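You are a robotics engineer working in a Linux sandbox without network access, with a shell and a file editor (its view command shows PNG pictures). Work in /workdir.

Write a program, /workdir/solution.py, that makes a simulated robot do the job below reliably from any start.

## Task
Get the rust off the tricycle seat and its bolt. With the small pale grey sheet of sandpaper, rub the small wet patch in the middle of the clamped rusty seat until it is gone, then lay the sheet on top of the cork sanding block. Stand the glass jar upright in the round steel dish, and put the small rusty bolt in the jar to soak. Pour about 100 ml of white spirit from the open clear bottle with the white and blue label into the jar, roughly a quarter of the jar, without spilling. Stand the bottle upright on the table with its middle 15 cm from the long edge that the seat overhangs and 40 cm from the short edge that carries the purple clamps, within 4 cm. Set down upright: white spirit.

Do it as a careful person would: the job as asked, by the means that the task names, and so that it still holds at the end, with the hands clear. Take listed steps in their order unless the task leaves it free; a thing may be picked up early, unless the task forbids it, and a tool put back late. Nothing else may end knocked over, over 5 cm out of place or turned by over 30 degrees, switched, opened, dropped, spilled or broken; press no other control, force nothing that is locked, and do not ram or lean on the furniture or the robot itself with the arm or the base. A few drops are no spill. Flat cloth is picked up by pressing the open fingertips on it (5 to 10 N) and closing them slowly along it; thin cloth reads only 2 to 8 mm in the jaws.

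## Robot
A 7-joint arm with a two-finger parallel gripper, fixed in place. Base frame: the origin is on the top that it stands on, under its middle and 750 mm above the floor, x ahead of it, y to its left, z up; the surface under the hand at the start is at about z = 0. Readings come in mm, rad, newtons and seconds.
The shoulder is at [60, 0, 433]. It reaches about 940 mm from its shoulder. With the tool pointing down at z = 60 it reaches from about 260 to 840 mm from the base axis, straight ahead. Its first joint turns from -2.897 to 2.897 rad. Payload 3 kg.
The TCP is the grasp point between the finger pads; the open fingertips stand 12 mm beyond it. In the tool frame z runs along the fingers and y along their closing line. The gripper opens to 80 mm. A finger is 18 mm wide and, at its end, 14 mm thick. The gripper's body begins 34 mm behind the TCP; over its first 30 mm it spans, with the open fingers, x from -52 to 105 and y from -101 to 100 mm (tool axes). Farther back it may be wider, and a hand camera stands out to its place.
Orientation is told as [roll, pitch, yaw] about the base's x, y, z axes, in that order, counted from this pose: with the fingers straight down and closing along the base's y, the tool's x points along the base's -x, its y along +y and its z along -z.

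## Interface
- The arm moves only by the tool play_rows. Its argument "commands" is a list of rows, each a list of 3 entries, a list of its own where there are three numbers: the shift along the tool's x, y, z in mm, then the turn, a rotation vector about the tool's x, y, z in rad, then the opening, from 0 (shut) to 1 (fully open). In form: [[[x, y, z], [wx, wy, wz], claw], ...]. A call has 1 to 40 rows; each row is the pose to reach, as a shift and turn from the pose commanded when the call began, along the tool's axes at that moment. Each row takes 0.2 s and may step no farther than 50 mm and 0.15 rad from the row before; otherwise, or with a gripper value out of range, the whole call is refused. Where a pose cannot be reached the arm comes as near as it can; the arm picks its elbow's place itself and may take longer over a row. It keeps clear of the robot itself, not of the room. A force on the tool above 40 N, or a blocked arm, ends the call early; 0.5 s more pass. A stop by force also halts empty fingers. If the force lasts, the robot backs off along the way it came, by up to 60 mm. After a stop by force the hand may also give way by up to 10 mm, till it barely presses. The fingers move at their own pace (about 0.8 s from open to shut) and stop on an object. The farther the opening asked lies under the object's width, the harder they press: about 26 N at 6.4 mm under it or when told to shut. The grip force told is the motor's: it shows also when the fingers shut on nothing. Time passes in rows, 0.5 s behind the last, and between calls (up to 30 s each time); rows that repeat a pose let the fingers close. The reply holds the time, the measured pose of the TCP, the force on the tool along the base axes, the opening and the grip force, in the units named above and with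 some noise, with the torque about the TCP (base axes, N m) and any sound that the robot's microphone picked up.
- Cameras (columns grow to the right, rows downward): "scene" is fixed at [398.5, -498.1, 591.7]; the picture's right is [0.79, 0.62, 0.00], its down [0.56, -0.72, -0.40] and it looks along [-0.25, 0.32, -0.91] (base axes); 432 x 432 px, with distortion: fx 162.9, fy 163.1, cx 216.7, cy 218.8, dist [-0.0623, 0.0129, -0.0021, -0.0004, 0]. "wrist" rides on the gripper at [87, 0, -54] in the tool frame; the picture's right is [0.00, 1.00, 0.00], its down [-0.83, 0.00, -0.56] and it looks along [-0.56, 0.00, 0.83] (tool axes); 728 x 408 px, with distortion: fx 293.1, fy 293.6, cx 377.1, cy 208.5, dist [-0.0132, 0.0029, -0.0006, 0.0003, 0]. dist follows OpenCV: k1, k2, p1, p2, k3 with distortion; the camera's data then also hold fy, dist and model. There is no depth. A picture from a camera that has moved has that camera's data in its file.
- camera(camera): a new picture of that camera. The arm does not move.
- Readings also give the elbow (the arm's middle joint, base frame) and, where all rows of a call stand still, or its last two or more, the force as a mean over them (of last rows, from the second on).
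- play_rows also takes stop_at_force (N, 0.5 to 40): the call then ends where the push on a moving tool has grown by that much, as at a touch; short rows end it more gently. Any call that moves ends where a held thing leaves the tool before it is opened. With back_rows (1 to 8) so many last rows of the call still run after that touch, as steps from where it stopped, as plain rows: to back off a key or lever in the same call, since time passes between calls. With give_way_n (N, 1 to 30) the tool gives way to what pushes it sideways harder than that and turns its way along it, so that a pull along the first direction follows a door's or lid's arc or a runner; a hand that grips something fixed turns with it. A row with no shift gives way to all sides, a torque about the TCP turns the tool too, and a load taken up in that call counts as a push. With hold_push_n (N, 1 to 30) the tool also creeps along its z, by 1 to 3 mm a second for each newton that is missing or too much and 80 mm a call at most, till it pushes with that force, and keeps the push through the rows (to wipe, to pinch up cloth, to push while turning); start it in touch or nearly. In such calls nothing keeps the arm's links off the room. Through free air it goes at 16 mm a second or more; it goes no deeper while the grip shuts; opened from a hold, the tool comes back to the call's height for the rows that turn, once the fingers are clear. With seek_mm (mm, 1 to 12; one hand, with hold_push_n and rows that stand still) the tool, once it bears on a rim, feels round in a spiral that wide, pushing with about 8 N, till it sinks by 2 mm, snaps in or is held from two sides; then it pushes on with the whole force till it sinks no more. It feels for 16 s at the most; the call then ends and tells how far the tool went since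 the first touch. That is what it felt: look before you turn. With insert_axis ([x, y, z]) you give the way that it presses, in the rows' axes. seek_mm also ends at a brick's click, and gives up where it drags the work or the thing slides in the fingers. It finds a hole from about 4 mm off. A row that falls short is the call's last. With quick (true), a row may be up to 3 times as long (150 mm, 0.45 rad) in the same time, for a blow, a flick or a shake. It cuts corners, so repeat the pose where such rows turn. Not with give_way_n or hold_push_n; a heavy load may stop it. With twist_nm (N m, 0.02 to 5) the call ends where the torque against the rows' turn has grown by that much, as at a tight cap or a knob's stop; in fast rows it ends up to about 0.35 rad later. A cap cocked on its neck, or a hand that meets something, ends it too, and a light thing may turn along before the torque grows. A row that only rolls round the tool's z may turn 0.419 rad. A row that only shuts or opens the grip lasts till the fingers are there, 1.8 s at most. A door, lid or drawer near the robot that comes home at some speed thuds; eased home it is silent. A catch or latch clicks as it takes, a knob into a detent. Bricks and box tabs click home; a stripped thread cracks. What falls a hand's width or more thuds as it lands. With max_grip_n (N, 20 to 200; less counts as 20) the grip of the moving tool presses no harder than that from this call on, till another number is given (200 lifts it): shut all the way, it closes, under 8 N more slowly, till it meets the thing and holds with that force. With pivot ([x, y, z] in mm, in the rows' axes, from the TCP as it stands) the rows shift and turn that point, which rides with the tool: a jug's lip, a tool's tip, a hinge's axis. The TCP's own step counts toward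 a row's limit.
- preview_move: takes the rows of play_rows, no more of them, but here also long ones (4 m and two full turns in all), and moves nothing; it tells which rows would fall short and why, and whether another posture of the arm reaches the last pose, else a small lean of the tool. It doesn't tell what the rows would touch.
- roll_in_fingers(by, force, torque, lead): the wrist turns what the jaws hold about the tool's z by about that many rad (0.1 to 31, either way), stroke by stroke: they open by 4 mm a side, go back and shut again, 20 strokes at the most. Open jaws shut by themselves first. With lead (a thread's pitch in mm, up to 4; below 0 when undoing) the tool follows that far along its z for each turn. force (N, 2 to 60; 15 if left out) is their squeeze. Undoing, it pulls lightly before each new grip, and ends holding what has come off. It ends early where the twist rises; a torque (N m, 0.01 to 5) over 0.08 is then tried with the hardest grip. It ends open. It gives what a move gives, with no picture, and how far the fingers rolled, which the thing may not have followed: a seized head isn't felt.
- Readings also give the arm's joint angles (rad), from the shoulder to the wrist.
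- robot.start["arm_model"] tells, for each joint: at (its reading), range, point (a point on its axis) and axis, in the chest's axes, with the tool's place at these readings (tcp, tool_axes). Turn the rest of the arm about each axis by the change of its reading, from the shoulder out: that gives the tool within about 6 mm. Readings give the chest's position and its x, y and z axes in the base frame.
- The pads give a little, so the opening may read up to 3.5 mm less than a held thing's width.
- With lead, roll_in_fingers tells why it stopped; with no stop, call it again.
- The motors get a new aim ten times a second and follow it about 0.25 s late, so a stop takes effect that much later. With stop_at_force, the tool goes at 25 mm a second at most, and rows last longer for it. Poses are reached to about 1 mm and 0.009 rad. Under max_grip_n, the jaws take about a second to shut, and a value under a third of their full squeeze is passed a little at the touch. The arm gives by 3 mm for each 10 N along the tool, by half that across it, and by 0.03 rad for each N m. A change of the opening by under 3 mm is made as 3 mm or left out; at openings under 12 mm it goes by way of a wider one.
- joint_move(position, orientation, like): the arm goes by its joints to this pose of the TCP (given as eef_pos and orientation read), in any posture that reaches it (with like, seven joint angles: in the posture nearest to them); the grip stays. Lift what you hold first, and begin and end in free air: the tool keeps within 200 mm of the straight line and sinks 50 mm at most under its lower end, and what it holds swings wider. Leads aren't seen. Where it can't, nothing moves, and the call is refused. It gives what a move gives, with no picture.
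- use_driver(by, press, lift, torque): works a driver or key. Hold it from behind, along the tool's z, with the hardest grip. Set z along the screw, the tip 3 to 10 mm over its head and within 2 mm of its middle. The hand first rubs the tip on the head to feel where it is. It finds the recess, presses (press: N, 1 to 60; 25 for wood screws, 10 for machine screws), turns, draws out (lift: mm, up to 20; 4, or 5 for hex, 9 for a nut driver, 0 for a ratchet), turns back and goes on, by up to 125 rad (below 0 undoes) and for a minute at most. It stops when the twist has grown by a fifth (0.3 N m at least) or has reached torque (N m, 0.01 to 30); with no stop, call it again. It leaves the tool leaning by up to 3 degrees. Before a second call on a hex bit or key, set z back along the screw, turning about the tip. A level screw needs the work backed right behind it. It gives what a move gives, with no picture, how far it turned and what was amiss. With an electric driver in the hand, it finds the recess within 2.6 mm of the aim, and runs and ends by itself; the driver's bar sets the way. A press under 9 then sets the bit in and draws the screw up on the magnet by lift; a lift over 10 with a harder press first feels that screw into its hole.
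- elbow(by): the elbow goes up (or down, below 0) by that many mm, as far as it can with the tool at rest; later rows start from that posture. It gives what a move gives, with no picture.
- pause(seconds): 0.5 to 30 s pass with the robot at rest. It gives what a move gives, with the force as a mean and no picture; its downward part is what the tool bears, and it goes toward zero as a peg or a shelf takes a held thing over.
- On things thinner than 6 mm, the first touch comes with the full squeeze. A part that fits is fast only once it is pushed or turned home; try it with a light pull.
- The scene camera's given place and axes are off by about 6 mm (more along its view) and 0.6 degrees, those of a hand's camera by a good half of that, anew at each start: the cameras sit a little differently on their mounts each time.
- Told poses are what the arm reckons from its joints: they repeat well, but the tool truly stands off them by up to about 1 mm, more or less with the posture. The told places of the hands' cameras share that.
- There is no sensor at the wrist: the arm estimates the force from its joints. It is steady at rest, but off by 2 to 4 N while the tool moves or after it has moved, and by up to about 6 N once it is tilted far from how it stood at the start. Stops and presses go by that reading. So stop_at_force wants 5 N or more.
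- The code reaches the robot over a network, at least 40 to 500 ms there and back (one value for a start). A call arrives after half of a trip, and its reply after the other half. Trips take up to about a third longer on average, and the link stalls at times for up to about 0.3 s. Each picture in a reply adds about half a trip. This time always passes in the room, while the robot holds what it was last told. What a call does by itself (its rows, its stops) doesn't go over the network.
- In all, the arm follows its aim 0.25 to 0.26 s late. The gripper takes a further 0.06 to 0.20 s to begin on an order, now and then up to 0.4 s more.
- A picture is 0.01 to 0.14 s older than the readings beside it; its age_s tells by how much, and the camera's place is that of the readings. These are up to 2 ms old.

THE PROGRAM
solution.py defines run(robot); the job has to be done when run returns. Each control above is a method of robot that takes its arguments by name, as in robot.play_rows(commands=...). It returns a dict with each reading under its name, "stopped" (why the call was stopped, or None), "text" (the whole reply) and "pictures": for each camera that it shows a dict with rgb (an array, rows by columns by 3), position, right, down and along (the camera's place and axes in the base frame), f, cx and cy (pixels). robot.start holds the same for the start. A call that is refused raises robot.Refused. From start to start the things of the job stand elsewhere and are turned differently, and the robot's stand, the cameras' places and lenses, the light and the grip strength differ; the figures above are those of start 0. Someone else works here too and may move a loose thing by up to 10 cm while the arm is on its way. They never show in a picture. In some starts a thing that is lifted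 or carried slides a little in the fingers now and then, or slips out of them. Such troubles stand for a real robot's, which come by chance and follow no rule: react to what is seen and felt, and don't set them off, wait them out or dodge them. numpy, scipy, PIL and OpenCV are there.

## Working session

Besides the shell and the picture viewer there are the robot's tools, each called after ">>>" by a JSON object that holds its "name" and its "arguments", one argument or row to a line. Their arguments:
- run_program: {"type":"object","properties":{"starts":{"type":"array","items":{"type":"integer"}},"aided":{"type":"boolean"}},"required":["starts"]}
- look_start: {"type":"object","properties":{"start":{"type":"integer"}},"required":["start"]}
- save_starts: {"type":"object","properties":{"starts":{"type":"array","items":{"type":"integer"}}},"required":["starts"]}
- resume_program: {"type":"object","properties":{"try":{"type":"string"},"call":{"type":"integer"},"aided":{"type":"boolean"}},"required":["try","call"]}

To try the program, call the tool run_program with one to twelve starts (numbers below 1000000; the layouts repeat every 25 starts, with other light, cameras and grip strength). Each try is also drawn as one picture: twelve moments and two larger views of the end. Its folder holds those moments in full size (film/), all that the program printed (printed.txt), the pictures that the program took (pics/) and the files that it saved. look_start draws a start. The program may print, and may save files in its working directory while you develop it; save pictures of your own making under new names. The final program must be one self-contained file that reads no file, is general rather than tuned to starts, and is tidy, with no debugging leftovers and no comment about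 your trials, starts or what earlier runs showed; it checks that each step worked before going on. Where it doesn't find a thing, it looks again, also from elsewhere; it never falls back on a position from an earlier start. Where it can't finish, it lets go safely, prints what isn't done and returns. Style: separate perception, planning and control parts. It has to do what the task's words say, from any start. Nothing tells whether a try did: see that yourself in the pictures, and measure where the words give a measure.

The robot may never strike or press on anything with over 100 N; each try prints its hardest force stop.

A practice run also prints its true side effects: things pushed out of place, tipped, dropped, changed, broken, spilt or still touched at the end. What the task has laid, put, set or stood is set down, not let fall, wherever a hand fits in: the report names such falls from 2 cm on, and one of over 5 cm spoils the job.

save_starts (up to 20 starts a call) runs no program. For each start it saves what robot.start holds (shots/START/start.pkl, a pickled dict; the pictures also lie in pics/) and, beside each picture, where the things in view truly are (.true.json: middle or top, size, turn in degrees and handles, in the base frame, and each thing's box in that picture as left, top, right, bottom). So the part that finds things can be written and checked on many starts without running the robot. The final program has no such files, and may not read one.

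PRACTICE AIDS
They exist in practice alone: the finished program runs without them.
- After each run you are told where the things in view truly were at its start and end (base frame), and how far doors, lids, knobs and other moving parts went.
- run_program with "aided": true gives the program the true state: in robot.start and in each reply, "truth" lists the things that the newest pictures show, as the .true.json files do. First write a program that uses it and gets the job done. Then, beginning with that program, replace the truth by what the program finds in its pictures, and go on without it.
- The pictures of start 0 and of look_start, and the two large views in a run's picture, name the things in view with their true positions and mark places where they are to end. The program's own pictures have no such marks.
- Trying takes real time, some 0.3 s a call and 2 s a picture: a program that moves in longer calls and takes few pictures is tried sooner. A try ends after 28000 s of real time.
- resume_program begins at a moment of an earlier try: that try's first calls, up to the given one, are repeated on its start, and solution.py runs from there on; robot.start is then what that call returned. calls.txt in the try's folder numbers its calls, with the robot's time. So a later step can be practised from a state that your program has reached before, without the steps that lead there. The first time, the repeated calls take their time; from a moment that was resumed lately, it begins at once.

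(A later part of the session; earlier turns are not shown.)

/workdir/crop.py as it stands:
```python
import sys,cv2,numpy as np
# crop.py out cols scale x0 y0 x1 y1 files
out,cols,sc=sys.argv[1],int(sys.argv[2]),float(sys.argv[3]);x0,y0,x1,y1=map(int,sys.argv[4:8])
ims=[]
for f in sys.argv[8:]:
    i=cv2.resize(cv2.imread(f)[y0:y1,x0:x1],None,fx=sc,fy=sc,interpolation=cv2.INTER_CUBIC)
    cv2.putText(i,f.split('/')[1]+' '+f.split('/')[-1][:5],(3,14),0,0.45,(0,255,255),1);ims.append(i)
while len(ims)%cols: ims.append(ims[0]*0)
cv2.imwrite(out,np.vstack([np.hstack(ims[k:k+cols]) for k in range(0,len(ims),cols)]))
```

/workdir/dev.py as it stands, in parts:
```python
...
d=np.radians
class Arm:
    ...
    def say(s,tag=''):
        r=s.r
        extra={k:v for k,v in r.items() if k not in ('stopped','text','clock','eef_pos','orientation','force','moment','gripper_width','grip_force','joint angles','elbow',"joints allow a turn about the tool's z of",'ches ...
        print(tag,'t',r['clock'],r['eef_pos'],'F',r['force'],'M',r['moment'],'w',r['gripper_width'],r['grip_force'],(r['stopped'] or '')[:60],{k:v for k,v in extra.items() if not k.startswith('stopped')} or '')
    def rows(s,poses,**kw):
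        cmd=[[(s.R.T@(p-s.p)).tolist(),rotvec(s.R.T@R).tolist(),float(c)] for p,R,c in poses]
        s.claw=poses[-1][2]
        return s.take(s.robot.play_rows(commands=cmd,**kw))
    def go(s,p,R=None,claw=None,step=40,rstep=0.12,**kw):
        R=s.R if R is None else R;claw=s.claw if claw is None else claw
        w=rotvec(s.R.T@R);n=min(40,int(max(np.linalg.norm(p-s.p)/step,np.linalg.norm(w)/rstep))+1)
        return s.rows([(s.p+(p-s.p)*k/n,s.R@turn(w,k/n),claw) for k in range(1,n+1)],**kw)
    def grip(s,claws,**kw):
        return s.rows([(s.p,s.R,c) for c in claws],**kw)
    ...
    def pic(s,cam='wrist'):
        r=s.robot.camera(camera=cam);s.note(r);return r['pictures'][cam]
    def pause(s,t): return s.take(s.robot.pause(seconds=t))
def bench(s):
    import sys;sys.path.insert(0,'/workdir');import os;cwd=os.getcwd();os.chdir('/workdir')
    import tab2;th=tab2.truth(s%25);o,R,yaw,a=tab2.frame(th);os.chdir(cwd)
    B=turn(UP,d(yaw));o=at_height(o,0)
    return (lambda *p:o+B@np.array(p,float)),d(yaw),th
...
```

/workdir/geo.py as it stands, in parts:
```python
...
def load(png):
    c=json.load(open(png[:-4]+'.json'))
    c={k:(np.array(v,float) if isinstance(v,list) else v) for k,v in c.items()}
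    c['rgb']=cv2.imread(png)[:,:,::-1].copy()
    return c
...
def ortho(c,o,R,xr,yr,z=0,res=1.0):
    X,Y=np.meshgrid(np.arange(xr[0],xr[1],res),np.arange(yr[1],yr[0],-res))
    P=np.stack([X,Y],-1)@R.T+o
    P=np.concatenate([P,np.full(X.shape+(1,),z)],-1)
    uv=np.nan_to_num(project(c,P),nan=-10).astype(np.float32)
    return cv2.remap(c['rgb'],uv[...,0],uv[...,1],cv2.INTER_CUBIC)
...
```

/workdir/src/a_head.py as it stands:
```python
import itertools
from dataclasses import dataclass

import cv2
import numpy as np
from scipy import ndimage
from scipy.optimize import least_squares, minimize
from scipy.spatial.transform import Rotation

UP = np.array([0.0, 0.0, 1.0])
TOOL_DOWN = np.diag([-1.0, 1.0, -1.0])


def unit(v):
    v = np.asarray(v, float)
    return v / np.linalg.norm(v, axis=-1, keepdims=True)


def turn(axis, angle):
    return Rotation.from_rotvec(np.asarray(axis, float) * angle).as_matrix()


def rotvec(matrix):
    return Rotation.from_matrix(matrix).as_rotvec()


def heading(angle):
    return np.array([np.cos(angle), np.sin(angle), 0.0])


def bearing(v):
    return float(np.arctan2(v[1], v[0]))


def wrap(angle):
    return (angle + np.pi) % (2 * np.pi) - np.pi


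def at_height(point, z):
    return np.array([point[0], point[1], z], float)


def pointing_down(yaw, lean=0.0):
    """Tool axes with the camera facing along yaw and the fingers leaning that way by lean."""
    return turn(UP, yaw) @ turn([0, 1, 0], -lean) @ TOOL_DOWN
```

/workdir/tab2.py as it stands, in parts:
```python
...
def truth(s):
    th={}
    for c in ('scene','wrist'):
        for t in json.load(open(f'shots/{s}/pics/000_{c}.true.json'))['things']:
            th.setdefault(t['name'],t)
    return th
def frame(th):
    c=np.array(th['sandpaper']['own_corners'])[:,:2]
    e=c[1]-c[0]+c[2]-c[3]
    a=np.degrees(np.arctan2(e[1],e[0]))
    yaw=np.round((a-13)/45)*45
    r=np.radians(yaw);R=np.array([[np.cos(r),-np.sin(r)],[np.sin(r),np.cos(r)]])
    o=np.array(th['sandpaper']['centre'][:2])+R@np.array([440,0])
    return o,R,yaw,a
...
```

View /workdir/v/a.png

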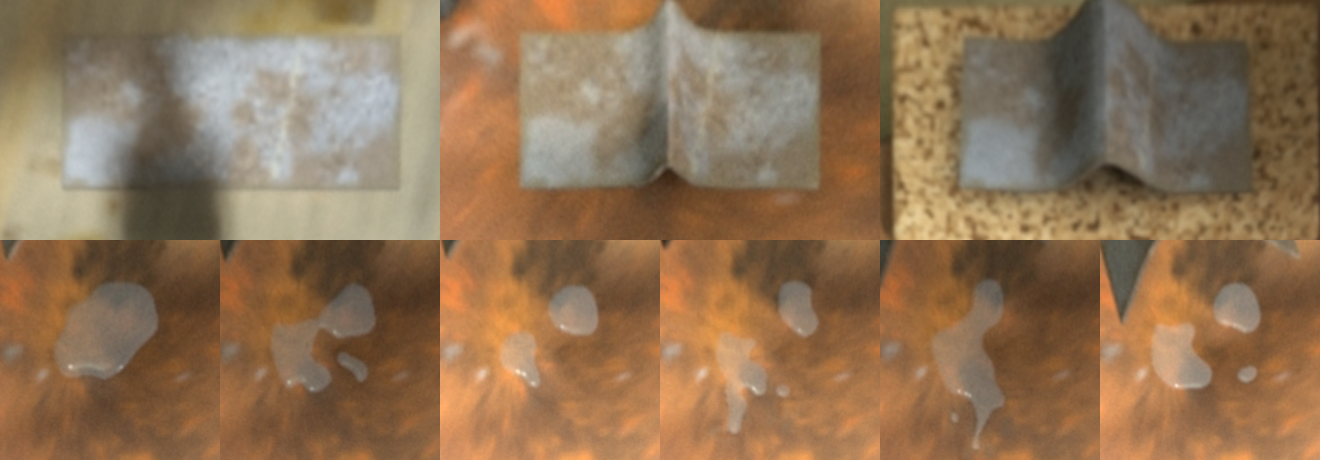

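```bash
cd /workdir
cat > strip.py <<'E'
import sys,glob
from geo import *
from tab2 import *
run,s,n=sys.argv[1],int(sys.argv[2]),int(sys.argv[3])
o,R,_,_=frame(truth(s%25))
fs=sorted(glob.glob(f'runs/{run}*/pics/*wrist.png'))[-n:]
ims=[]
for f in fs:
    im=ortho(load(f),o,R,(-680,-560),(150,290),16,0.6).astype(float)
    im=np.clip(im*170/np.median(im[...,0]),0,255).astype(np.uint8);cv2.putText(im,f[-13:-10],(3,14),0,0.45,(255,255,0),1);ims.append(im)
while len(ims)%7: ims.append(ims[0]*0)
cv2.imwrite('v/a.png',np.vstack([np.hstack(ims[k:k+7]) for k in range(0,len(ims),7)])[:,:,::-1])
E
cat >> dev.py <<'E'
line=lambda p,q,n:[tuple(np.array(p)+(np.array(q)-np.array(p))*k/n) for k in range(n+1)]
def rubber(a,W,R):
    def rub(pts,f,tag,pic=True):
        P=[W(x,y,0) for x,y in pts]
        a.go(at_height(P[0],45),R,step=30)
        a.go(at_height(P[0],20),step=3,stop_at_force=5)
        for i in range(0,len(P),40):
            z=a.p[2]
            a.rows([(at_height(q,z),R,a.claw) for q in P[i:i+40]],hold_push_n=f)
        a.go(a.p+[0,0,25],R)
        if pic: a.go(W(-620,236,135),R);a.pic();print(tag,a.r['clock'],end='; ')
    return rub
E
cat > solution.py <<'E'
import sys;sys.path.insert(0,'/workdir')
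from dev import *
def run(robot):
    a=Arm(robot);W,yaw,th=bench(18);a.claw=0
    R=pointing_down(bearing(W(-620,236,0))-d(20));rub=rubber(a,W,R)
    a.go(W(-620,236,135),R);a.pic()
    A,B=(-607,250),(-630,222)
    rub([(-630,170)]*20,28,'press elsewhere')
    rub(line(A,B,5)+line(B,A,5),7,'rub')
    rub(line((-630,170),(-600,190),5)+line((-600,190),(-640,160),5)+line((-640,160),(-600,190),5),7,'rub elsewhere')
    rub(line(A,B,5)+line(B,A,5),7,'rub')
    for k in range(6): a.pause(30)
    a.pic()
    rub(line(A,B,5)+line(B,A,5),7,'rub after wait')
    rub(line(A,B,39)+line(B,A,39),7,'slow')
    rub([A]*5+(line(A,B,2)+line(B,A,2))*5,25,'hard')
    rub((line(A,B,1))*40,7,'fast')
    for k in range(4): rub(line((-620,280),(-620,170),8),7,'oneway',k in(1,3))
E
```

```text
(no output)
```

>>> {"name": "resume_program", "arguments": {
  "try": "006_start18",
  "call": 19
}}

```text
start 18: the program ran to its end; ended at 357 s after 79 calls; force stops 0; side effects: sandpaper is still touched; picture: runs/011_start18/film.png
truly, at the start (base frame, mm): sandpaper middle [380.0, 270.0, 1.0], its own corners [[352.0, 307.0, 0.0], [371.0, 225.0, 0.0], [408.0, 233.0, 0.0], [389.0, 315.0, 0.0]], 100% lying open; sanding block middle [608.0, 259.0, 15.0], turned -113.0 degrees; glass jar middle [267.0, 430.0, 50.0], turned 8.0 degrees; steel parts dish middle [187.0, 169.0, 21.0], turned 94.0 degrees; rusty bolt middle [323.0, 208.0, 15.0], turned 168.0 degrees; white spirit bottle middle [533.0, 110.0, 122.0], turned -97.0 degrees
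truly, at the end (base frame, mm): sandpaper middle [617.0, 450.0, 121.0], its own corners [[594.0, 460.0, 108.0], [603.0, 429.0, 108.0], [639.0, 440.0, 107.0], [630.0, 470.0, 107.0]], 47% lying open; sanding block middle [608.0, 259.0, 15.0], turned -113.0 degrees; glass jar middle [267.0, 430.0, 50.0], turned 8.0 degrees; steel parts dish middle [187.0, 169.0, 21.0], turned 94.0 degrees; white spirit bottle middle [533.0, 110.0, 122.0], turned -97.0 degrees; tricycle seat middle [594.0, 450.0, 8.0], turned -90.0 degrees; corner bar clamp middle [631.0, 551.0, -112.0], turned -88.0 degrees; corner clamp release lever middle [629.0, 589.0, -40.0], turned to -0.0 degrees (shut 0.0, open 12.0); side bar clamp middle [467.0, 545.0, -112.0], turned -77.0 degrees; corner clamp jaw middle [629.0, 584.0, -72.0], slid to 45.6 (shut 0.0, open 195.0); side clamp release lever middle [458.0, 583.0, -40.0], turned to -0.0 degrees (shut 0.0, open 12.0); side clamp jaw middle [459.0, 577.0, -72.0], slid to 45.6 (shut 0.0, open 195.0); corner clamp trigger middle [627.0, 638.0, -93.0], turned to -0.0 degrees (shut 0.0, open 17.0); side clamp trigger middle [447.0, 630.0, -93.0], turned to -0.0 degrees (shut 0.0, open 17.0)
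truly, parts that move: corner clamp release lever turns from 0 (shut) to 12 (open) degrees: -0 at the start, -0 to -0 on the way, -0 at the end; corner clamp jaw slides from 0 (shut) to 195 (open) mm: 45.6 at the start, 45.6 to 45.6 on the way, 45.6 at the end; side clamp release lever turns from 0 (shut) to 12 (open) degrees: -0 at the start, -0 to -0 on the way, -0 at the end; side clamp jaw slides from 0 (shut) to 195 (open) mm: 45.6 at the start, 45.6 to 45.6 on the way, 45.6 at the end; corner clamp trigger turns from 0 (shut) to 17 (open) degrees: -0 at the start, -0 to -0 on the way, -0 at the end; side clamp trigger turns from 0 (shut) to 17 (open) degrees: -0 at the start, -0 to -0 on the way, -0 at the end
press elsewhere 45.0; rub 54.1; rub elsewhere 64.4; rub 73.3; rub after wait 266.1; slow 289.4; hard 303.0; fast 326.1; oneway 341.3; oneway 356.6;
```

```bash
cd /workdir; python3 strip.py 011 18 12
```

```text
(no output)
```

View /workdir/v/a.png

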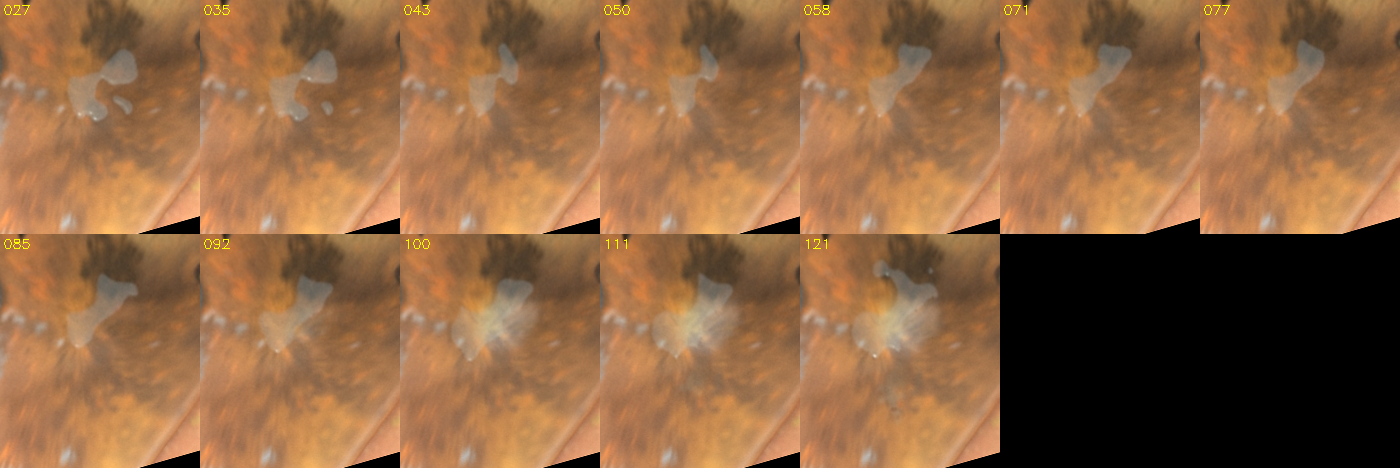

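```bash
cd /workdir
cat > solution.py <<'E'
import sys;sys.path.insert(0,'/workdir')
from dev import *
def run(robot):
    a=Arm(robot);W,yaw,th=bench(18);a.claw=0
    R=pointing_down(yaw+d(90));rub=rubber(a,W,R)
    def sheet():
        t=a.truth['sandpaper'];print('   ',t['centre'],t['top_z'],t['lies_open'])
    H=(-610,295);H=(-630,170)
    a.go(W(*H,60),R)
    a.go(W(*H,20),step=3,stop_at_force=5)
    w=46/80
    a.grip([0]*2+list(np.linspace(0.05,w,10))+[w]*2,hold_push_n=3)
    a.go(a.p+[0,0,30]);a.go(W(-620,226,135),R,claw=0);a.pic();sheet()
    C=(-619,236)
    circ=[(C[0]+14*np.cos(t),C[1]+14*np.sin(t)) for t in np.arange(24)*0.6]
    for k in range(2):
        rub(line(H,C,8)+circ+line(C,H,8),8,'flat');sheet()
    a.claw=25/80
    for dx in(-20,20):
        rub([(x+dx,y) for x,y in line(H,C,8)+circ+line(C,H,8)],8,'flat');sheet()
E
```

```text
(no output)
```

>>> {"name": "resume_program", "arguments": {
  "try": "006_start18",
  "call": 19,
  "aided": true
}}

```text
start 18: the program ran to its end; ended at 106 s after 34 calls; force stops 0; side effects: none; picture: runs/012_start18/film.png
truly, at the start (base frame, mm): sandpaper middle [380.0, 270.0, 1.0], its own corners [[352.0, 307.0, 0.0], [371.0, 225.0, 0.0], [408.0, 233.0, 0.0], [389.0, 315.0, 0.0]], 100% lying open; sanding block middle [608.0, 259.0, 15.0], turned -113.0 degrees; glass jar middle [267.0, 430.0, 50.0], turned 8.0 degrees; steel parts dish middle [187.0, 169.0, 21.0], turned 94.0 degrees; rusty bolt middle [323.0, 208.0, 15.0], turned 168.0 degrees; white spirit bottle middle [533.0, 110.0, 122.0], turned -97.0 degrees
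truly, at the end (base frame, mm): sandpaper middle [534.0, 459.0, 20.0], its own corners [[516.0, 499.0, 22.0], [515.0, 420.0, 23.0], [553.0, 419.0, 22.0], [554.0, 499.0, 22.0]], 100% lying open; sanding block middle [608.0, 259.0, 15.0], turned -113.0 degrees; glass jar middle [267.0, 430.0, 50.0], turned 8.0 degrees; steel parts dish middle [187.0, 169.0, 21.0], turned 94.0 degrees; white spirit bottle middle [533.0, 110.0, 122.0], turned -97.0 degrees; tricycle seat middle [594.0, 450.0, 8.0], turned -90.0 degrees; corner bar clamp middle [631.0, 551.0, -112.0], turned -88.0 degrees; corner clamp release lever middle [629.0, 589.0, -40.0], turned to -0.0 degrees (shut 0.0, open 12.0); side bar clamp middle [467.0, 545.0, -112.0], turned -77.0 degrees; corner clamp jaw middle [629.0, 584.0, -72.0], slid to 45.6 (shut 0.0, open 195.0); side clamp release lever middle [458.0, 583.0, -40.0], turned to -0.0 degrees (shut 0.0, open 12.0); side clamp jaw middle [460.0, 577.0, -72.0], slid to 45.6 (shut 0.0, open 195.0); corner clamp trigger middle [627.0, 638.0, -93.0], turned to -0.0 degrees (shut 0.0, open 17.0); side clamp trigger middle [448.0, 630.0, -93.0], turned to -0.0 degrees (shut 0.0, open 17.0)
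truly, parts that move: corner clamp release lever turns from 0 (shut) to 12 (open) degrees: -0 at the start, -0 to -0 on the way, -0 at the end; corner clamp jaw slides from 0 (shut) to 195 (open) mm: 45.6 at the start, 45.6 to 45.6 on the way, 45.6 at the end; side clamp release lever turns from 0 (shut) to 12 (open) degrees: -0 at the start, -0 to -0 on the way, -0 at the end; side clamp jaw slides from 0 (shut) to 195 (open) mm: 45.6 at the start, 45.6 to 45.6 on the way, 45.6 at the end; corner clamp trigger turns from 0 (shut) to 17 (open) degrees: -0 at the start, -0 to -0 on the way, -0 at the end; side clamp trigger turns from 0 (shut) to 17 (open) degrees: -0 at the start, -0 to -0 on the way, -0 at the end
    [549.0, 461.0, 20.0] 31.0 0.93
flat 59.6;     [548.0, 461.0, 20.0] 30.0 0.93
flat 75.2;     [542.0, 461.0, 21.0] 26.0 0.93
flat 90.7;     [539.0, 460.0, 21.0] 25.0 1.0
flat 106.2;     [534.0, 459.0, 20.0] 24.0 1.0
```

```bash
cd /workdir; python3 strip.py 012 18 5
```

```text
(no output)
```

View /workdir/v/a.png

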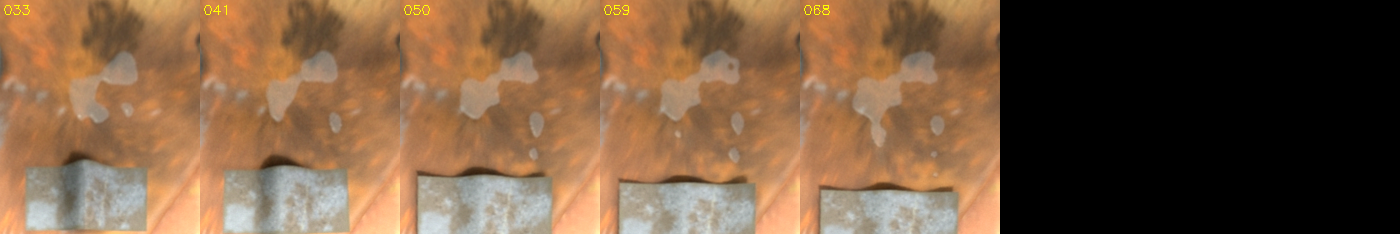

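```bash
cd /workdir
python3 - <<'E'
from geo import *
import glob
for run,sel,L,Rr in (('006',slice(-4,None,3),(340,255),(405,255)),('007',slice(-7,-4),(340,255),(405,255)),('008',slice(-7,None),(340,255),(405,255)),('011',slice(-12,None),(340,255),(405,255)),('009',slice(-5,None),(330,255),(415,255)),('010',slice(-3,None),(330,255),(415,255))):
    for f in sorted(glob.glob(f'runs/{run}*/pics/*wrist.png'))[sel]:
        im=load(f)['rgb'].astype(float)
        g=lambda u,v,r=5:im[v-r:v+r,u-r:u+r].mean((0,1))
        ref=g(300,380).mean(),g(455,380).mean()
        print(run,f[-13:-10],'L %.0f R %.0f  fingers %.0f %.0f  ratio %.2f %.2f'%(g(L[0]+10,L[1]).mean(),g(Rr[0]-5,Rr[1]).mean(),*ref,g(L[0]+10,L[1]).mean()/ref[0],g(Rr[0]-5,Rr[1]).mean()/ref[1]))
E
```

```text
006 015 L 76 R 55  fingers 117 114  ratio 0.65 0.48
006 024 L 54 R 40  fingers 109 107  ratio 0.49 0.38
007 030 L 67 R 50  fingers 136 132  ratio 0.50 0.38
007 036 L 65 R 51  fingers 134 130  ratio 0.49 0.40
007 042 L 75 R 54  fingers 147 144  ratio 0.51 0.38
008 032 L 58 R 45  fingers 150 142  ratio 0.39 0.31
008 039 L 55 R 38  fingers 140 132  ratio 0.39 0.29
008 042 L 60 R 42  fingers 151 142  ratio 0.40 0.30
008 050 L 61 R 42  fingers 153 145  ratio 0.40 0.29
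008 059 L 64 R 45  fingers 148 141  ratio 0.43 0.32
008 068 L 61 R 38  fingers 136 131  ratio 0.45 0.29
008 071 L 61 R 37  fingers 135 131  ratio 0.45 0.28
011 027 L 61 R 41  fingers 153 142  ratio 0.40 0.29
011 035 L 57 R 40  fingers 144 134  ratio 0.40 0.30
011 043 L 58 R 43  fingers 143 133  ratio 0.41 0.32
011 050 L 60 R 42  fingers 157 145  ratio 0.39 0.29
011 058 L 57 R 39  fingers 146 136  ratio 0.39 0.29
011 071 L 54 R 38  fingers 141 131  ratio 0.38 0.29
011 077 L 54 R 38  fingers 132 123  ratio 0.41 0.31
011 085 L 60 R 46  fingers 148 140  ratio 0.41 0.33
011 092 L 57 R 37  fingers 138 130  ratio 0.41 0.29
011 100 L 66 R 54  fingers 147 145  ratio 0.45 0.37
011 111 L 57 R 39  fingers 138 143  ratio 0.41 0.27
011 121 L 67 R 42  fingers 149 153  ratio 0.45 0.28
009 013 L 74 R 52  fingers 115 113  ratio 0.64 0.46
009 021 L 56 R 38  fingers 111 108  ratio 0.50 0.35
009 029 L 57 R 40  fingers 115 110  ratio 0.50 0.36
009 037 L 60 R 40  fingers 115 111  ratio 0.52 0.36
009 046 L 58 R 37  fingers 112 108  ratio 0.52 0.34
010 033 L 70 R 52  fingers 144 142  ratio 0.49 0.36
010 039 L 69 R 49  fingers 137 133  ratio 0.50 0.37
010 045 L 72 R 54  fingers 152 149  ratio 0.47 0.37
```

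```bash
cd /workdir
cat > solution.py <<'E'
import sys;sys.path.insert(0,'/workdir')
from dev import *
import time
def run(robot):
    a=Arm(robot);W,yaw,th=bench(18);a.claw=0
    R=pointing_down(bearing(W(-620,236,0))-d(20));rub=rubber(a,W,R)
    C=(-619,236)
    circ=[(C[0]+r*np.cos(t),C[1]+r*np.sin(t)) for t,r in zip(np.arange(120)*1.3,20+8*np.sin(np.arange(120)*0.21))]
    t=time.time()
    for k in range(5): rub(circ,12,'circ')
    print(time.time()-t)
    for k in range(3):
        for j in range(10): a.pause(30)
        a.pic()
    print(time.time()-t)
    for k in range(2): rub(circ[:20],7,'after')
E
```

```text
(no output)
```

>>> {"name": "resume_program", "arguments": {
  "try": "006_start18",
  "call": 19
}}

```text
start 18: the program ran to its end; ended at 1136 s after 85 calls; force stops 0; side effects: sandpaper is still touched; picture: runs/013_start18/film.png
truly, at the start (base frame, mm): sandpaper middle [380.0, 270.0, 1.0], its own corners [[352.0, 307.0, 0.0], [371.0, 225.0, 0.0], [408.0, 233.0, 0.0], [389.0, 315.0, 0.0]], 100% lying open; sanding block middle [608.0, 259.0, 15.0], turned -113.0 degrees; glass jar middle [267.0, 430.0, 50.0], turned 8.0 degrees; steel parts dish middle [187.0, 169.0, 21.0], turned 94.0 degrees; rusty bolt middle [323.0, 208.0, 15.0], turned 168.0 degrees; white spirit bottle middle [533.0, 110.0, 122.0], turned -97.0 degrees
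truly, at the end (base frame, mm): sandpaper middle [621.0, 452.0, 121.0], its own corners [[598.0, 462.0, 108.0], [607.0, 431.0, 109.0], [644.0, 441.0, 109.0], [635.0, 473.0, 109.0]], 47% lying open; sanding block middle [608.0, 259.0, 15.0], turned -113.0 degrees; glass jar middle [267.0, 430.0, 50.0], turned 8.0 degrees; steel parts dish middle [187.0, 169.0, 21.0], turned 94.0 degrees; white spirit bottle middle [533.0, 110.0, 122.0], turned -97.0 degrees; tricycle seat middle [594.0, 450.0, 8.0], turned -90.0 degrees; corner bar clamp middle [631.0, 551.0, -112.0], turned -88.0 degrees; corner clamp release lever middle [629.0, 589.0, -40.0], turned to -0.0 degrees (shut 0.0, open 12.0); side bar clamp middle [467.0, 545.0, -112.0], turned -77.0 degrees; corner clamp jaw middle [629.0, 584.0, -72.0], slid to 45.6 (shut 0.0, open 195.0); side clamp release lever middle [458.0, 583.0, -40.0], turned to -0.0 degrees (shut 0.0, open 12.0); side clamp jaw middle [459.0, 577.0, -72.0], slid to 45.6 (shut 0.0, open 195.0); corner clamp trigger middle [627.0, 638.0, -93.0], turned to -0.0 degrees (shut 0.0, open 17.0); side clamp trigger middle [447.0, 630.0, -93.0], turned to -0.0 degrees (shut 0.0, open 17.0)
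truly, parts that move: corner clamp release lever turns from 0 (shut) to 12 (open) degrees: -0 at the start, -0 to -0 on the way, -0 at the end; corner clamp jaw slides from 0 (shut) to 195 (open) mm: 45.6 at the start, 45.6 to 45.6 on the way, 45.6 at the end; side clamp release lever turns from 0 (shut) to 12 (open) degrees: -0 at the start, -0 to -0 on the way, -0 at the end; side clamp jaw slides from 0 (shut) to 195 (open) mm: 45.6 at the start, 45.6 to 45.6 on the way, 45.6 at the end; corner clamp trigger turns from 0 (shut) to 17 (open) degrees: -0 at the start, -0 to -0 on the way, -0 at the end; side clamp trigger turns from 0 (shut) to 17 (open) degrees: -0 at the start, -0 to -0 on the way, -0 at the end
circ 65.3; circ 97.3; circ 129.2; circ 161.2; circ 193.6; 290.3146617412567
1327.5767879486084
after 1124.5; after 1135.3;
```

```bash
cd /workdir; python3 strip.py 013 18 10
```

```text
(no output)
```

View /workdir/v/a.png

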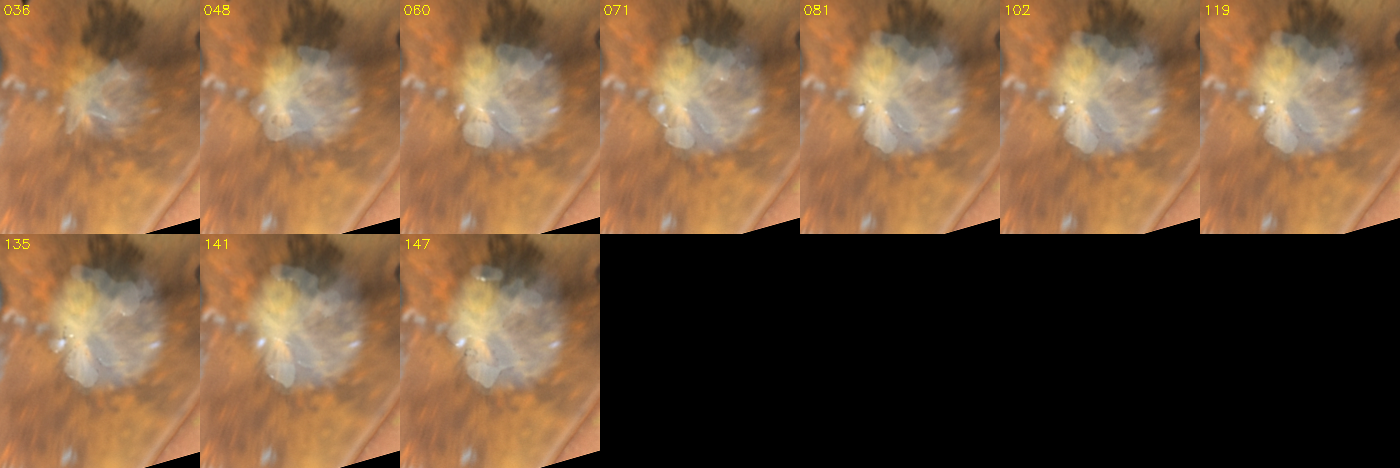

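```bash
cd /workdir
cat > solution.py <<'E'
import sys;sys.path.insert(0,'/workdir')
from dev import *
def run(robot):
    a=Arm(robot);W,yaw,th=bench(18);a.claw=0
    R=pointing_down(yaw+d(90));rub=rubber(a,W,R)
    C=(-619,236)
    def brush(pts,z,tag):
        a.go(W(*pts[0],60),R);a.go(W(*pts[0],z),R,step=8)
        a.rows([(W(x,y,z),R,a.claw) for x,y in pts]);a.say(tag)
        a.go(a.p+[0,0,30],step=8);a.go(W(-620,236,135),R);a.pic()
    circ=[(C[0]+r*np.cos(t),C[1]+r*np.sin(t)) for t,r in zip(np.arange(30)*0.45,[14]*30)]
    brush(circ,40,'z40');brush(circ,35,'z35');brush(circ,32,'z32');brush(circ,30.5,'z30')
    for k in range(6): rub(line((-645,236),(-560,236),8),6,'oneway',k in(0,2,5))
E
```

```text
(no output)
```

>>> {"name": "resume_program", "arguments": {
  "try": "009_start18",
  "call": 10
}}

```text
start 18: the program ran to its end; ended at 111 s after 54 calls; force stops 0; side effects: sandpaper is still touched; picture: runs/014_start18/film.png
truly, at the start (base frame, mm): sandpaper middle [380.0, 270.0, 1.0], its own corners [[352.0, 307.0, 0.0], [371.0, 225.0, 0.0], [408.0, 233.0, 0.0], [389.0, 315.0, 0.0]], 100% lying open; sanding block middle [608.0, 259.0, 15.0], turned -113.0 degrees; glass jar middle [267.0, 430.0, 50.0], turned 8.0 degrees; steel parts dish middle [187.0, 169.0, 21.0], turned 94.0 degrees; rusty bolt middle [323.0, 208.0, 15.0], turned 168.0 degrees; white spirit bottle middle [533.0, 110.0, 122.0], turned -97.0 degrees
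truly, at the end (base frame, mm): sandpaper middle [617.0, 450.0, 112.0], its own corners [[598.0, 471.0, 98.0], [598.0, 430.0, 97.0], [636.0, 428.0, 98.0], [636.0, 470.0, 97.0]], 61% lying open; sanding block middle [608.0, 259.0, 15.0], turned -113.0 degrees; glass jar middle [267.0, 430.0, 50.0], turned 8.0 degrees; steel parts dish middle [187.0, 169.0, 21.0], turned 94.0 degrees; white spirit bottle middle [533.0, 110.0, 122.0], turned -97.0 degrees; tricycle seat middle [594.0, 450.0, 8.0], turned -90.0 degrees; corner bar clamp middle [631.0, 551.0, -112.0], turned -88.0 degrees; corner clamp release lever middle [629.0, 589.0, -40.0], turned to -0.0 degrees (shut 0.0, open 12.0); side bar clamp middle [467.0, 545.0, -112.0], turned -77.0 degrees; corner clamp jaw middle [629.0, 584.0, -72.0], slid to 45.6 (shut 0.0, open 195.0); side clamp release lever middle [458.0, 583.0, -40.0], turned to -0.0 degrees (shut 0.0, open 12.0); side clamp jaw middle [460.0, 577.0, -72.0], slid to 45.6 (shut 0.0, open 195.0); corner clamp trigger middle [627.0, 638.0, -93.0], turned to -0.0 degrees (shut 0.0, open 17.0); side clamp trigger middle [448.0, 630.0, -93.0], turned to -0.0 degrees (shut 0.0, open 17.0)
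truly, parts that move: lamp head turns from -30 (shut) to 30 (open) degrees: 0 at the start, 0 to 0 on the way, 0 at the end; lamp button slides from 0 (shut) to 4 (open) mm: -0 at the start, -0 to -0 on the way, -0 at the end; side clamp release lever turns from 0 (shut) to 12 (open) degrees: -0 at the start, -0 to -0 on the way, -0 at the end; side clamp jaw slides from 0 (shut) to 195 (open) mm: 45.6 at the start, 45.6 to 45.6 on the way, 45.6 at the end; side clamp trigger turns from 0 (shut) to 17 (open) degrees: -0 at the start, -0 to -0 on the way, -0 at the end; corner clamp release lever turns from 0 (shut) to 12 (open) degrees: -0 at the start, -0 to -0 on the way, -0 at the end; corner clamp jaw slides from 0 (shut) to 195 (open) mm: 45.6 at the start, 45.6 to 45.6 on the way, 45.6 at the end; corner clamp trigger turns from 0 (shut) to 17 (open) degrees: -0 at the start, -0 to -0 on the way, -0 at the end
z40 t 26.4 [622.4, 436.5, 39.6] F [-1.0, -1.1, 0.7] M [-0.05, -0.09, 0.05] w 1.9 26.1  
z35 t 38.4 [623.4, 436.8, 34.2] F [-0.6, 0.1, 1.2] M [-0.04, 0.02, -0.04] w 1.9 25.8  
z32 t 50.3 [622.9, 435.9, 31.4] F [0.4, 0.4, 1.3] M [-0.2, 0.06, 0.03] w 1.9 25.6  
z30 t 62.0 [622.5, 436.7, 30.4] F [-0.2, -0.1, 2.0] M [-0.05, 0.04, 0.02] w 1.9 25.8  
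oneway 73.1; oneway 88.2; oneway 110.7;
```

```bash
cd /workdir; sed -i 's/(-680,-560),(150,290)/(-665,-535),(170,300)/' strip.py; python3 strip.py 014 18 7
```

```text
(no output)
```

View /workdir/v/a.png

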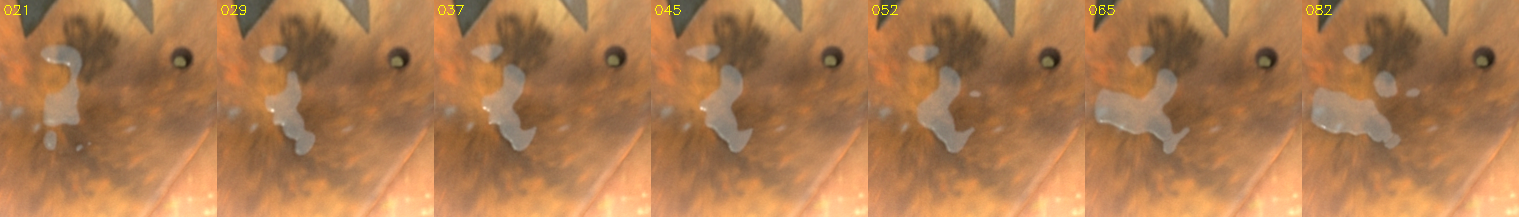

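```bash
cd /workdir
python3 - <<'E'
import cv2,numpy as np
ims=[]
for f in ('006_start18/pics/019','006_start18/pics/022','006_start18/pics/024'):
    i=cv2.imread(f'runs/{f}_wrist.png')[170:330,290:460] if '024' not in f else cv2.imread(f'runs/{f}_wrist.png')[80:240,290:460]
    i=cv2.resize(i,None,fx=2.8,fy=2.8,interpolation=cv2.INTER_CUBIC)
    ims.append(np.clip(i*2.2,0,255).astype(np.uint8))
cv2.imwrite('v/a.png',np.hstack(ims))
E
```

```text
(no output)
```

View /workdir/v/a.png

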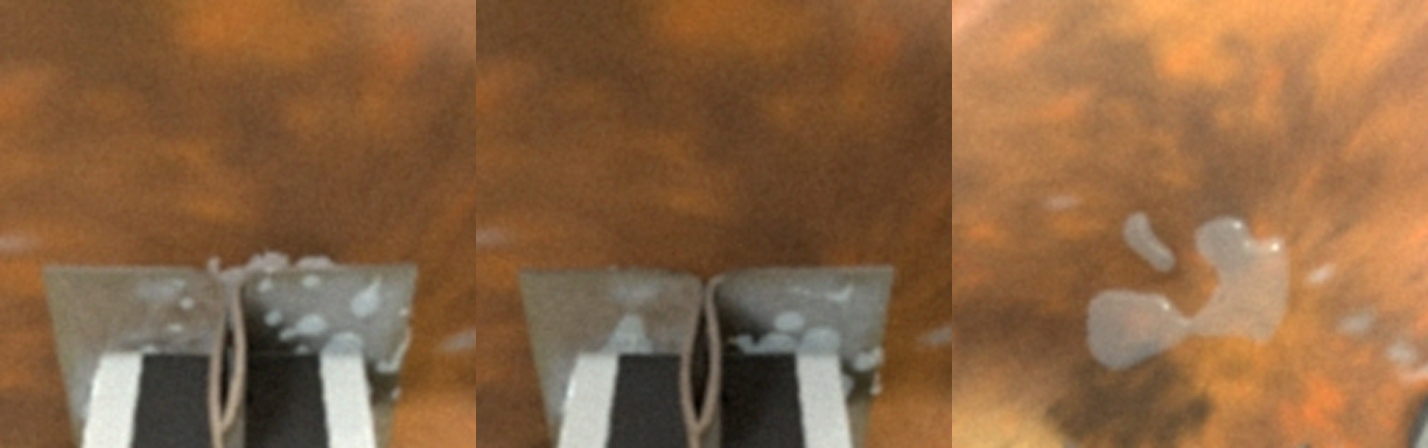

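```bash
cd /workdir
cat > solution.py <<'E'
import sys;sys.path.insert(0,'/workdir')
from dev import *
def run(robot):
    a=Arm(robot);W,yaw,th=bench(18);a.claw=0
    R=pointing_down(yaw+d(90))
    C=(-619,236)
    circ=[C]*3+[(C[0]+r*np.cos(t),C[1]+r*np.sin(t)) for t,r in zip(np.arange(24)*0.8,[8]+[15]*23)]+[C]
    def soft(pts,z,f):
        a.go(W(*pts[0],z+60),R);a.go(W(*pts[0],z+20),R,step=20);a.go(W(*pts[0],z+14.5),R,step=3)
        z=a.p[2];a.rows([(W(x,y,z),R,0) for x,y in pts],hold_push_n=f);a.say()
    def look(x,y):
        a.go(a.p+[0,0,40]);a.go(W(x,y,135),R);a.pic()
    for k in range(3):
        soft(circ,16,4);look(*C)
        if k==2: break
        x=-520+k*0;y=-20+k*60
        soft([(x,y)]*15+line((x,y),(x-55,y),5),0,30);look(x-20,y)
E
```

```text
(no output)
```

>>> {"name": "resume_program", "arguments": {
  "try": "006_start18",
  "call": 11
}}

```text
start 18: the program ran to its end; ended at 80 s after 35 calls; force stops 1, the hardest at 40 N; side effects: sandpaper is still touched; picture: runs/015_start18/film.png
truly, at the start (base frame, mm): sandpaper middle [380.0, 270.0, 1.0], its own corners [[352.0, 307.0, 0.0], [371.0, 225.0, 0.0], [408.0, 233.0, 0.0], [389.0, 315.0, 0.0]], 100% lying open; sanding block middle [608.0, 259.0, 15.0], turned -113.0 degrees; glass jar middle [267.0, 430.0, 50.0], turned 8.0 degrees; steel parts dish middle [187.0, 169.0, 21.0], turned 94.0 degrees; rusty bolt middle [323.0, 208.0, 15.0], turned 168.0 degrees; white spirit bottle middle [533.0, 110.0, 122.0], turned -97.0 degrees
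truly, at the end (base frame, mm): sandpaper middle [617.0, 449.0, 122.0], its own corners [[598.0, 465.0, 108.0], [598.0, 433.0, 108.0], [636.0, 433.0, 107.0], [636.0, 464.0, 107.0]], 53% lying open; sanding block middle [608.0, 259.0, 15.0], turned -113.0 degrees; glass jar middle [267.0, 430.0, 50.0], turned 8.0 degrees; steel parts dish middle [187.0, 169.0, 21.0], turned 94.0 degrees; white spirit bottle middle [533.0, 110.0, 122.0], turned -97.0 degrees; tricycle seat middle [594.0, 450.0, 8.0], turned -90.0 degrees; corner bar clamp middle [631.0, 551.0, -112.0], turned -88.0 degrees; corner clamp release lever middle [629.0, 589.0, -40.0], turned to -0.0 degrees (shut 0.0, open 12.0); side bar clamp middle [467.0, 545.0, -112.0], turned -77.0 degrees; corner clamp jaw middle [629.0, 584.0, -72.0], slid to 45.6 (shut 0.0, open 195.0); side clamp release lever middle [458.0, 583.0, -40.0], turned to -0.0 degrees (shut 0.0, open 12.0); side clamp jaw middle [460.0, 577.0, -72.0], slid to 45.6 (shut 0.0, open 195.0); corner clamp trigger middle [627.0, 638.0, -93.0], turned to -0.0 degrees (shut 0.0, open 17.0); side clamp trigger middle [448.0, 630.0, -93.0], turned to -0.0 degrees (shut 0.0, open 17.0)
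truly, parts that move: lamp head turns from -30 (shut) to 30 (open) degrees: 0 at the start, 0 to 0 on the way, 0 at the end; lamp button slides from 0 (shut) to 4 (open) mm: -0 at the start, -0 to -0 on the way, -0 at the end; side clamp release lever turns from 0 (shut) to 12 (open) degrees: -0 at the start, -0 to -0 on the way, -0 at the end; side clamp jaw slides from 0 (shut) to 195 (open) mm: 45.6 at the start, 45.6 to 45.6 on the way, 45.6 at the end; side clamp trigger turns from 0 (shut) to 17 (open) degrees: -0 at the start, -0 to -0 on the way, -0 at the end; corner clamp release lever turns from 0 (shut) to 12 (open) degrees: -0 at the start, -0 to -0 on the way, -0 at the end; corner clamp jaw slides from 0 (shut) to 195 (open) mm: 45.6 at the start, 45.6 to 45.6 on the way, 45.6 at the end; corner clamp trigger turns from 0 (shut) to 17 (open) degrees: -0 at the start, -0 to -0 on the way, -0 at the end
 t 33.1 [616.3, 448.2, 29.6] F [-0.8, -2.9, 4.1] M [0.14, -0.05, -0.02] w 2.3 26.0  
 t 41.0 [360.5, 350.3, 13.9] F [-1.6, -0.7, 1.8] M [0.04, -0.15, -0.05] w 2.3 26.0 stopped in row 3: the force on the tool passed its limit at  {'stops so far': '1, the hardest at 40 N'}
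 t 54.2 [616.4, 448.9, 29.6] F [-2.0, -2.5, 5.2] M [0.02, -0.13, -0.06] w 2.3 26.5  {'stops so far': '1, the hardest at 40 N'}
 t 65.0 [423.5, 402.6, 13.6] F [-0.8, -14.0, 29.0] M [0.01, -0.01, 0.01] w 2.3 26.0  {'stops so far': '1, the hardest at 40 N'}
 t 77.8 [615.9, 449.3, 29.8] F [-0.2, -2.1, 7.0] M [-0.02, 0.02, -0.08] w 2.3 26.0  {'stops so far': '1, the hardest at 40 N'}
```

```bash
cd /workdir; python3 crop.py v/a.png 5 1.1 250 60 510 300 $(ls runs/015_start18/pics/*wrist.png | tail -5)
```

```text
(no output)
```

View /workdir/v/a.png

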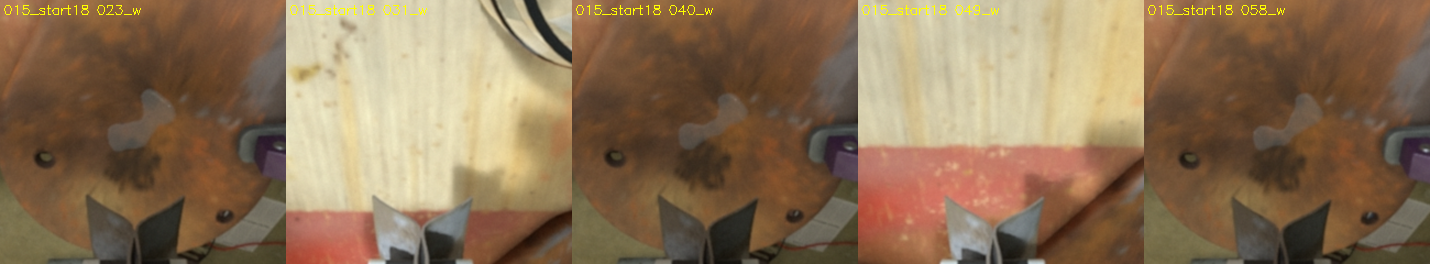

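```bash
cd /workdir
cat > solution.py <<'E'
import sys;sys.path.insert(0,'/workdir')
from dev import *
def run(robot):
    a=Arm(robot);W,yaw,th=bench(18);a.claw=0
    R=pointing_down(yaw+d(90))
    C=(-619,236)
    def look():
        a.go(W(*C,135),R);im=a.pic()['rgb'].astype(float)
        g=lambda u,v,r=5:im[v-r:v+r,u-r:u+r].mean()
        print('%.2f %.2f'%(g(350,255)/g(300,380),g(400,255)/g(455,380)),end='; ')
    look()
    for y in (192,200,206,212,220,232):
        a.go(W(-619,y,50),R);a.go(W(-619,y,29.3),R,step=7);a.go(W(-619,y,60),R);look()
E
```

```text
(no output)
```

>>> {"name": "resume_program", "arguments": {
  "try": "006_start18",
  "call": 11
}}

```text
start 18: the program ran to its end; ended at 55 s after 32 calls; force stops 0; side effects: sandpaper is still touched; picture: runs/016_start18/film.png
truly, at the start (base frame, mm): sandpaper middle [380.0, 270.0, 1.0], its own corners [[352.0, 307.0, 0.0], [371.0, 225.0, 0.0], [408.0, 233.0, 0.0], [389.0, 315.0, 0.0]], 100% lying open; sanding block middle [608.0, 259.0, 15.0], turned -113.0 degrees; glass jar middle [267.0, 430.0, 50.0], turned 8.0 degrees; steel parts dish middle [187.0, 169.0, 21.0], turned 94.0 degrees; rusty bolt middle [323.0, 208.0, 15.0], turned 168.0 degrees; white spirit bottle middle [533.0, 110.0, 122.0], turned -97.0 degrees
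truly, at the end (base frame, mm): sandpaper middle [615.0, 449.0, 122.0], its own corners [[596.0, 466.0, 108.0], [596.0, 434.0, 108.0], [634.0, 435.0, 107.0], [634.0, 465.0, 107.0]], 40% lying open; sanding block middle [608.0, 259.0, 15.0], turned -113.0 degrees; glass jar middle [267.0, 430.0, 50.0], turned 8.0 degrees; steel parts dish middle [187.0, 169.0, 21.0], turned 94.0 degrees; white spirit bottle middle [533.0, 110.0, 122.0], turned -97.0 degrees; tricycle seat middle [594.0, 450.0, 8.0], turned -90.0 degrees; corner bar clamp middle [631.0, 551.0, -112.0], turned -88.0 degrees; corner clamp release lever middle [629.0, 589.0, -40.0], turned to -0.0 degrees (shut 0.0, open 12.0); side bar clamp middle [467.0, 545.0, -112.0], turned -77.0 degrees; corner clamp jaw middle [629.0, 584.0, -72.0], slid to 45.6 (shut 0.0, open 195.0); side clamp release lever middle [458.0, 583.0, -40.0], turned to -0.0 degrees (shut 0.0, open 12.0); side clamp jaw middle [460.0, 577.0, -72.0], slid to 45.6 (shut 0.0, open 195.0); corner clamp trigger middle [627.0, 638.0, -93.0], turned to -0.0 degrees (shut 0.0, open 17.0); side clamp trigger middle [448.0, 630.0, -93.0], turned to -0.0 degrees (shut 0.0, open 17.0)
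truly, parts that move: side clamp release lever turns from 0 (shut) to 12 (open) degrees: -0 at the start, -0 to -0 on the way, -0 at the end; side clamp jaw slides from 0 (shut) to 195 (open) mm: 45.6 at the start, 45.6 to 45.6 on the way, 45.6 at the end; side clamp trigger turns from 0 (shut) to 17 (open) degrees: -0 at the start, -0 to -0 on the way, -0 at the end; lamp head turns from -30 (shut) to 30 (open) degrees: 0 at the start, 0 to 0 on the way, 0 at the end; corner clamp release lever turns from 0 (shut) to 12 (open) degrees: -0 at the start, -0 to -0 on the way, -0 at the end; corner clamp jaw slides from 0 (shut) to 195 (open) mm: 45.6 at the start, 45.6 to 45.6 on the way, 45.6 at the end; corner clamp trigger turns from 0 (shut) to 17 (open) degrees: -0 at the start, -0 to -0 on the way, -0 at the end
0.69 0.46; 0.69 0.48; 0.70 0.44; 0.63 0.35; 0.58 0.36; 0.56 0.38; 0.53 0.33;
```

```bash
cd /workdir; python3 strip.py 016 18 7
```

```text
(no output)
```

View /workdir/v/a.png

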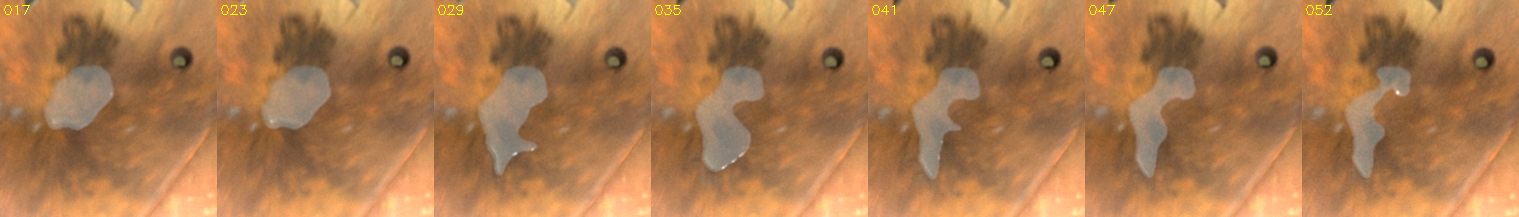

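```bash
cd /workdir
cat > solution.py <<'E'
import sys;sys.path.insert(0,'/workdir')
from dev import *
def run(robot):
    a=Arm(robot);W,yaw,th=bench(18);a.claw=0
    R=pointing_down(yaw+d(90))
    C=(-619,236)
    def soft(pts,z,f,pic=True):
        a.go(W(*pts[0],z+35),R);a.go(W(*pts[0],z+14),R,step=7)
        for i in range(0,len(pts),40):
            z=a.p[2];a.rows([(W(x,y,z),R,0) for x,y in pts[i:i+40]],hold_push_n=f)
        a.go(a.p+[0,0,30])
        if pic: a.go(W(-619,246,135),R);a.pic()
    soft([C]*10,16,5)
    soft([C]*3+line(C,(-619,290),36),16,5)
    soft([C]*3+line(C,(-619,290),76),16,5)
    soft(line((-619,200),(-619,290),39),16,12)
    soft(line((-660,236),(-580,236),39),16,5)
    soft(line((-660,236),(-580,236),79),16,5)
    soft(line((-619,180),(-619,300),3),16,5)
E
sed -i 's/(-665,-535),(170,300)/(-680,-550),(175,315)/' strip.py
```

```text
(no output)
```

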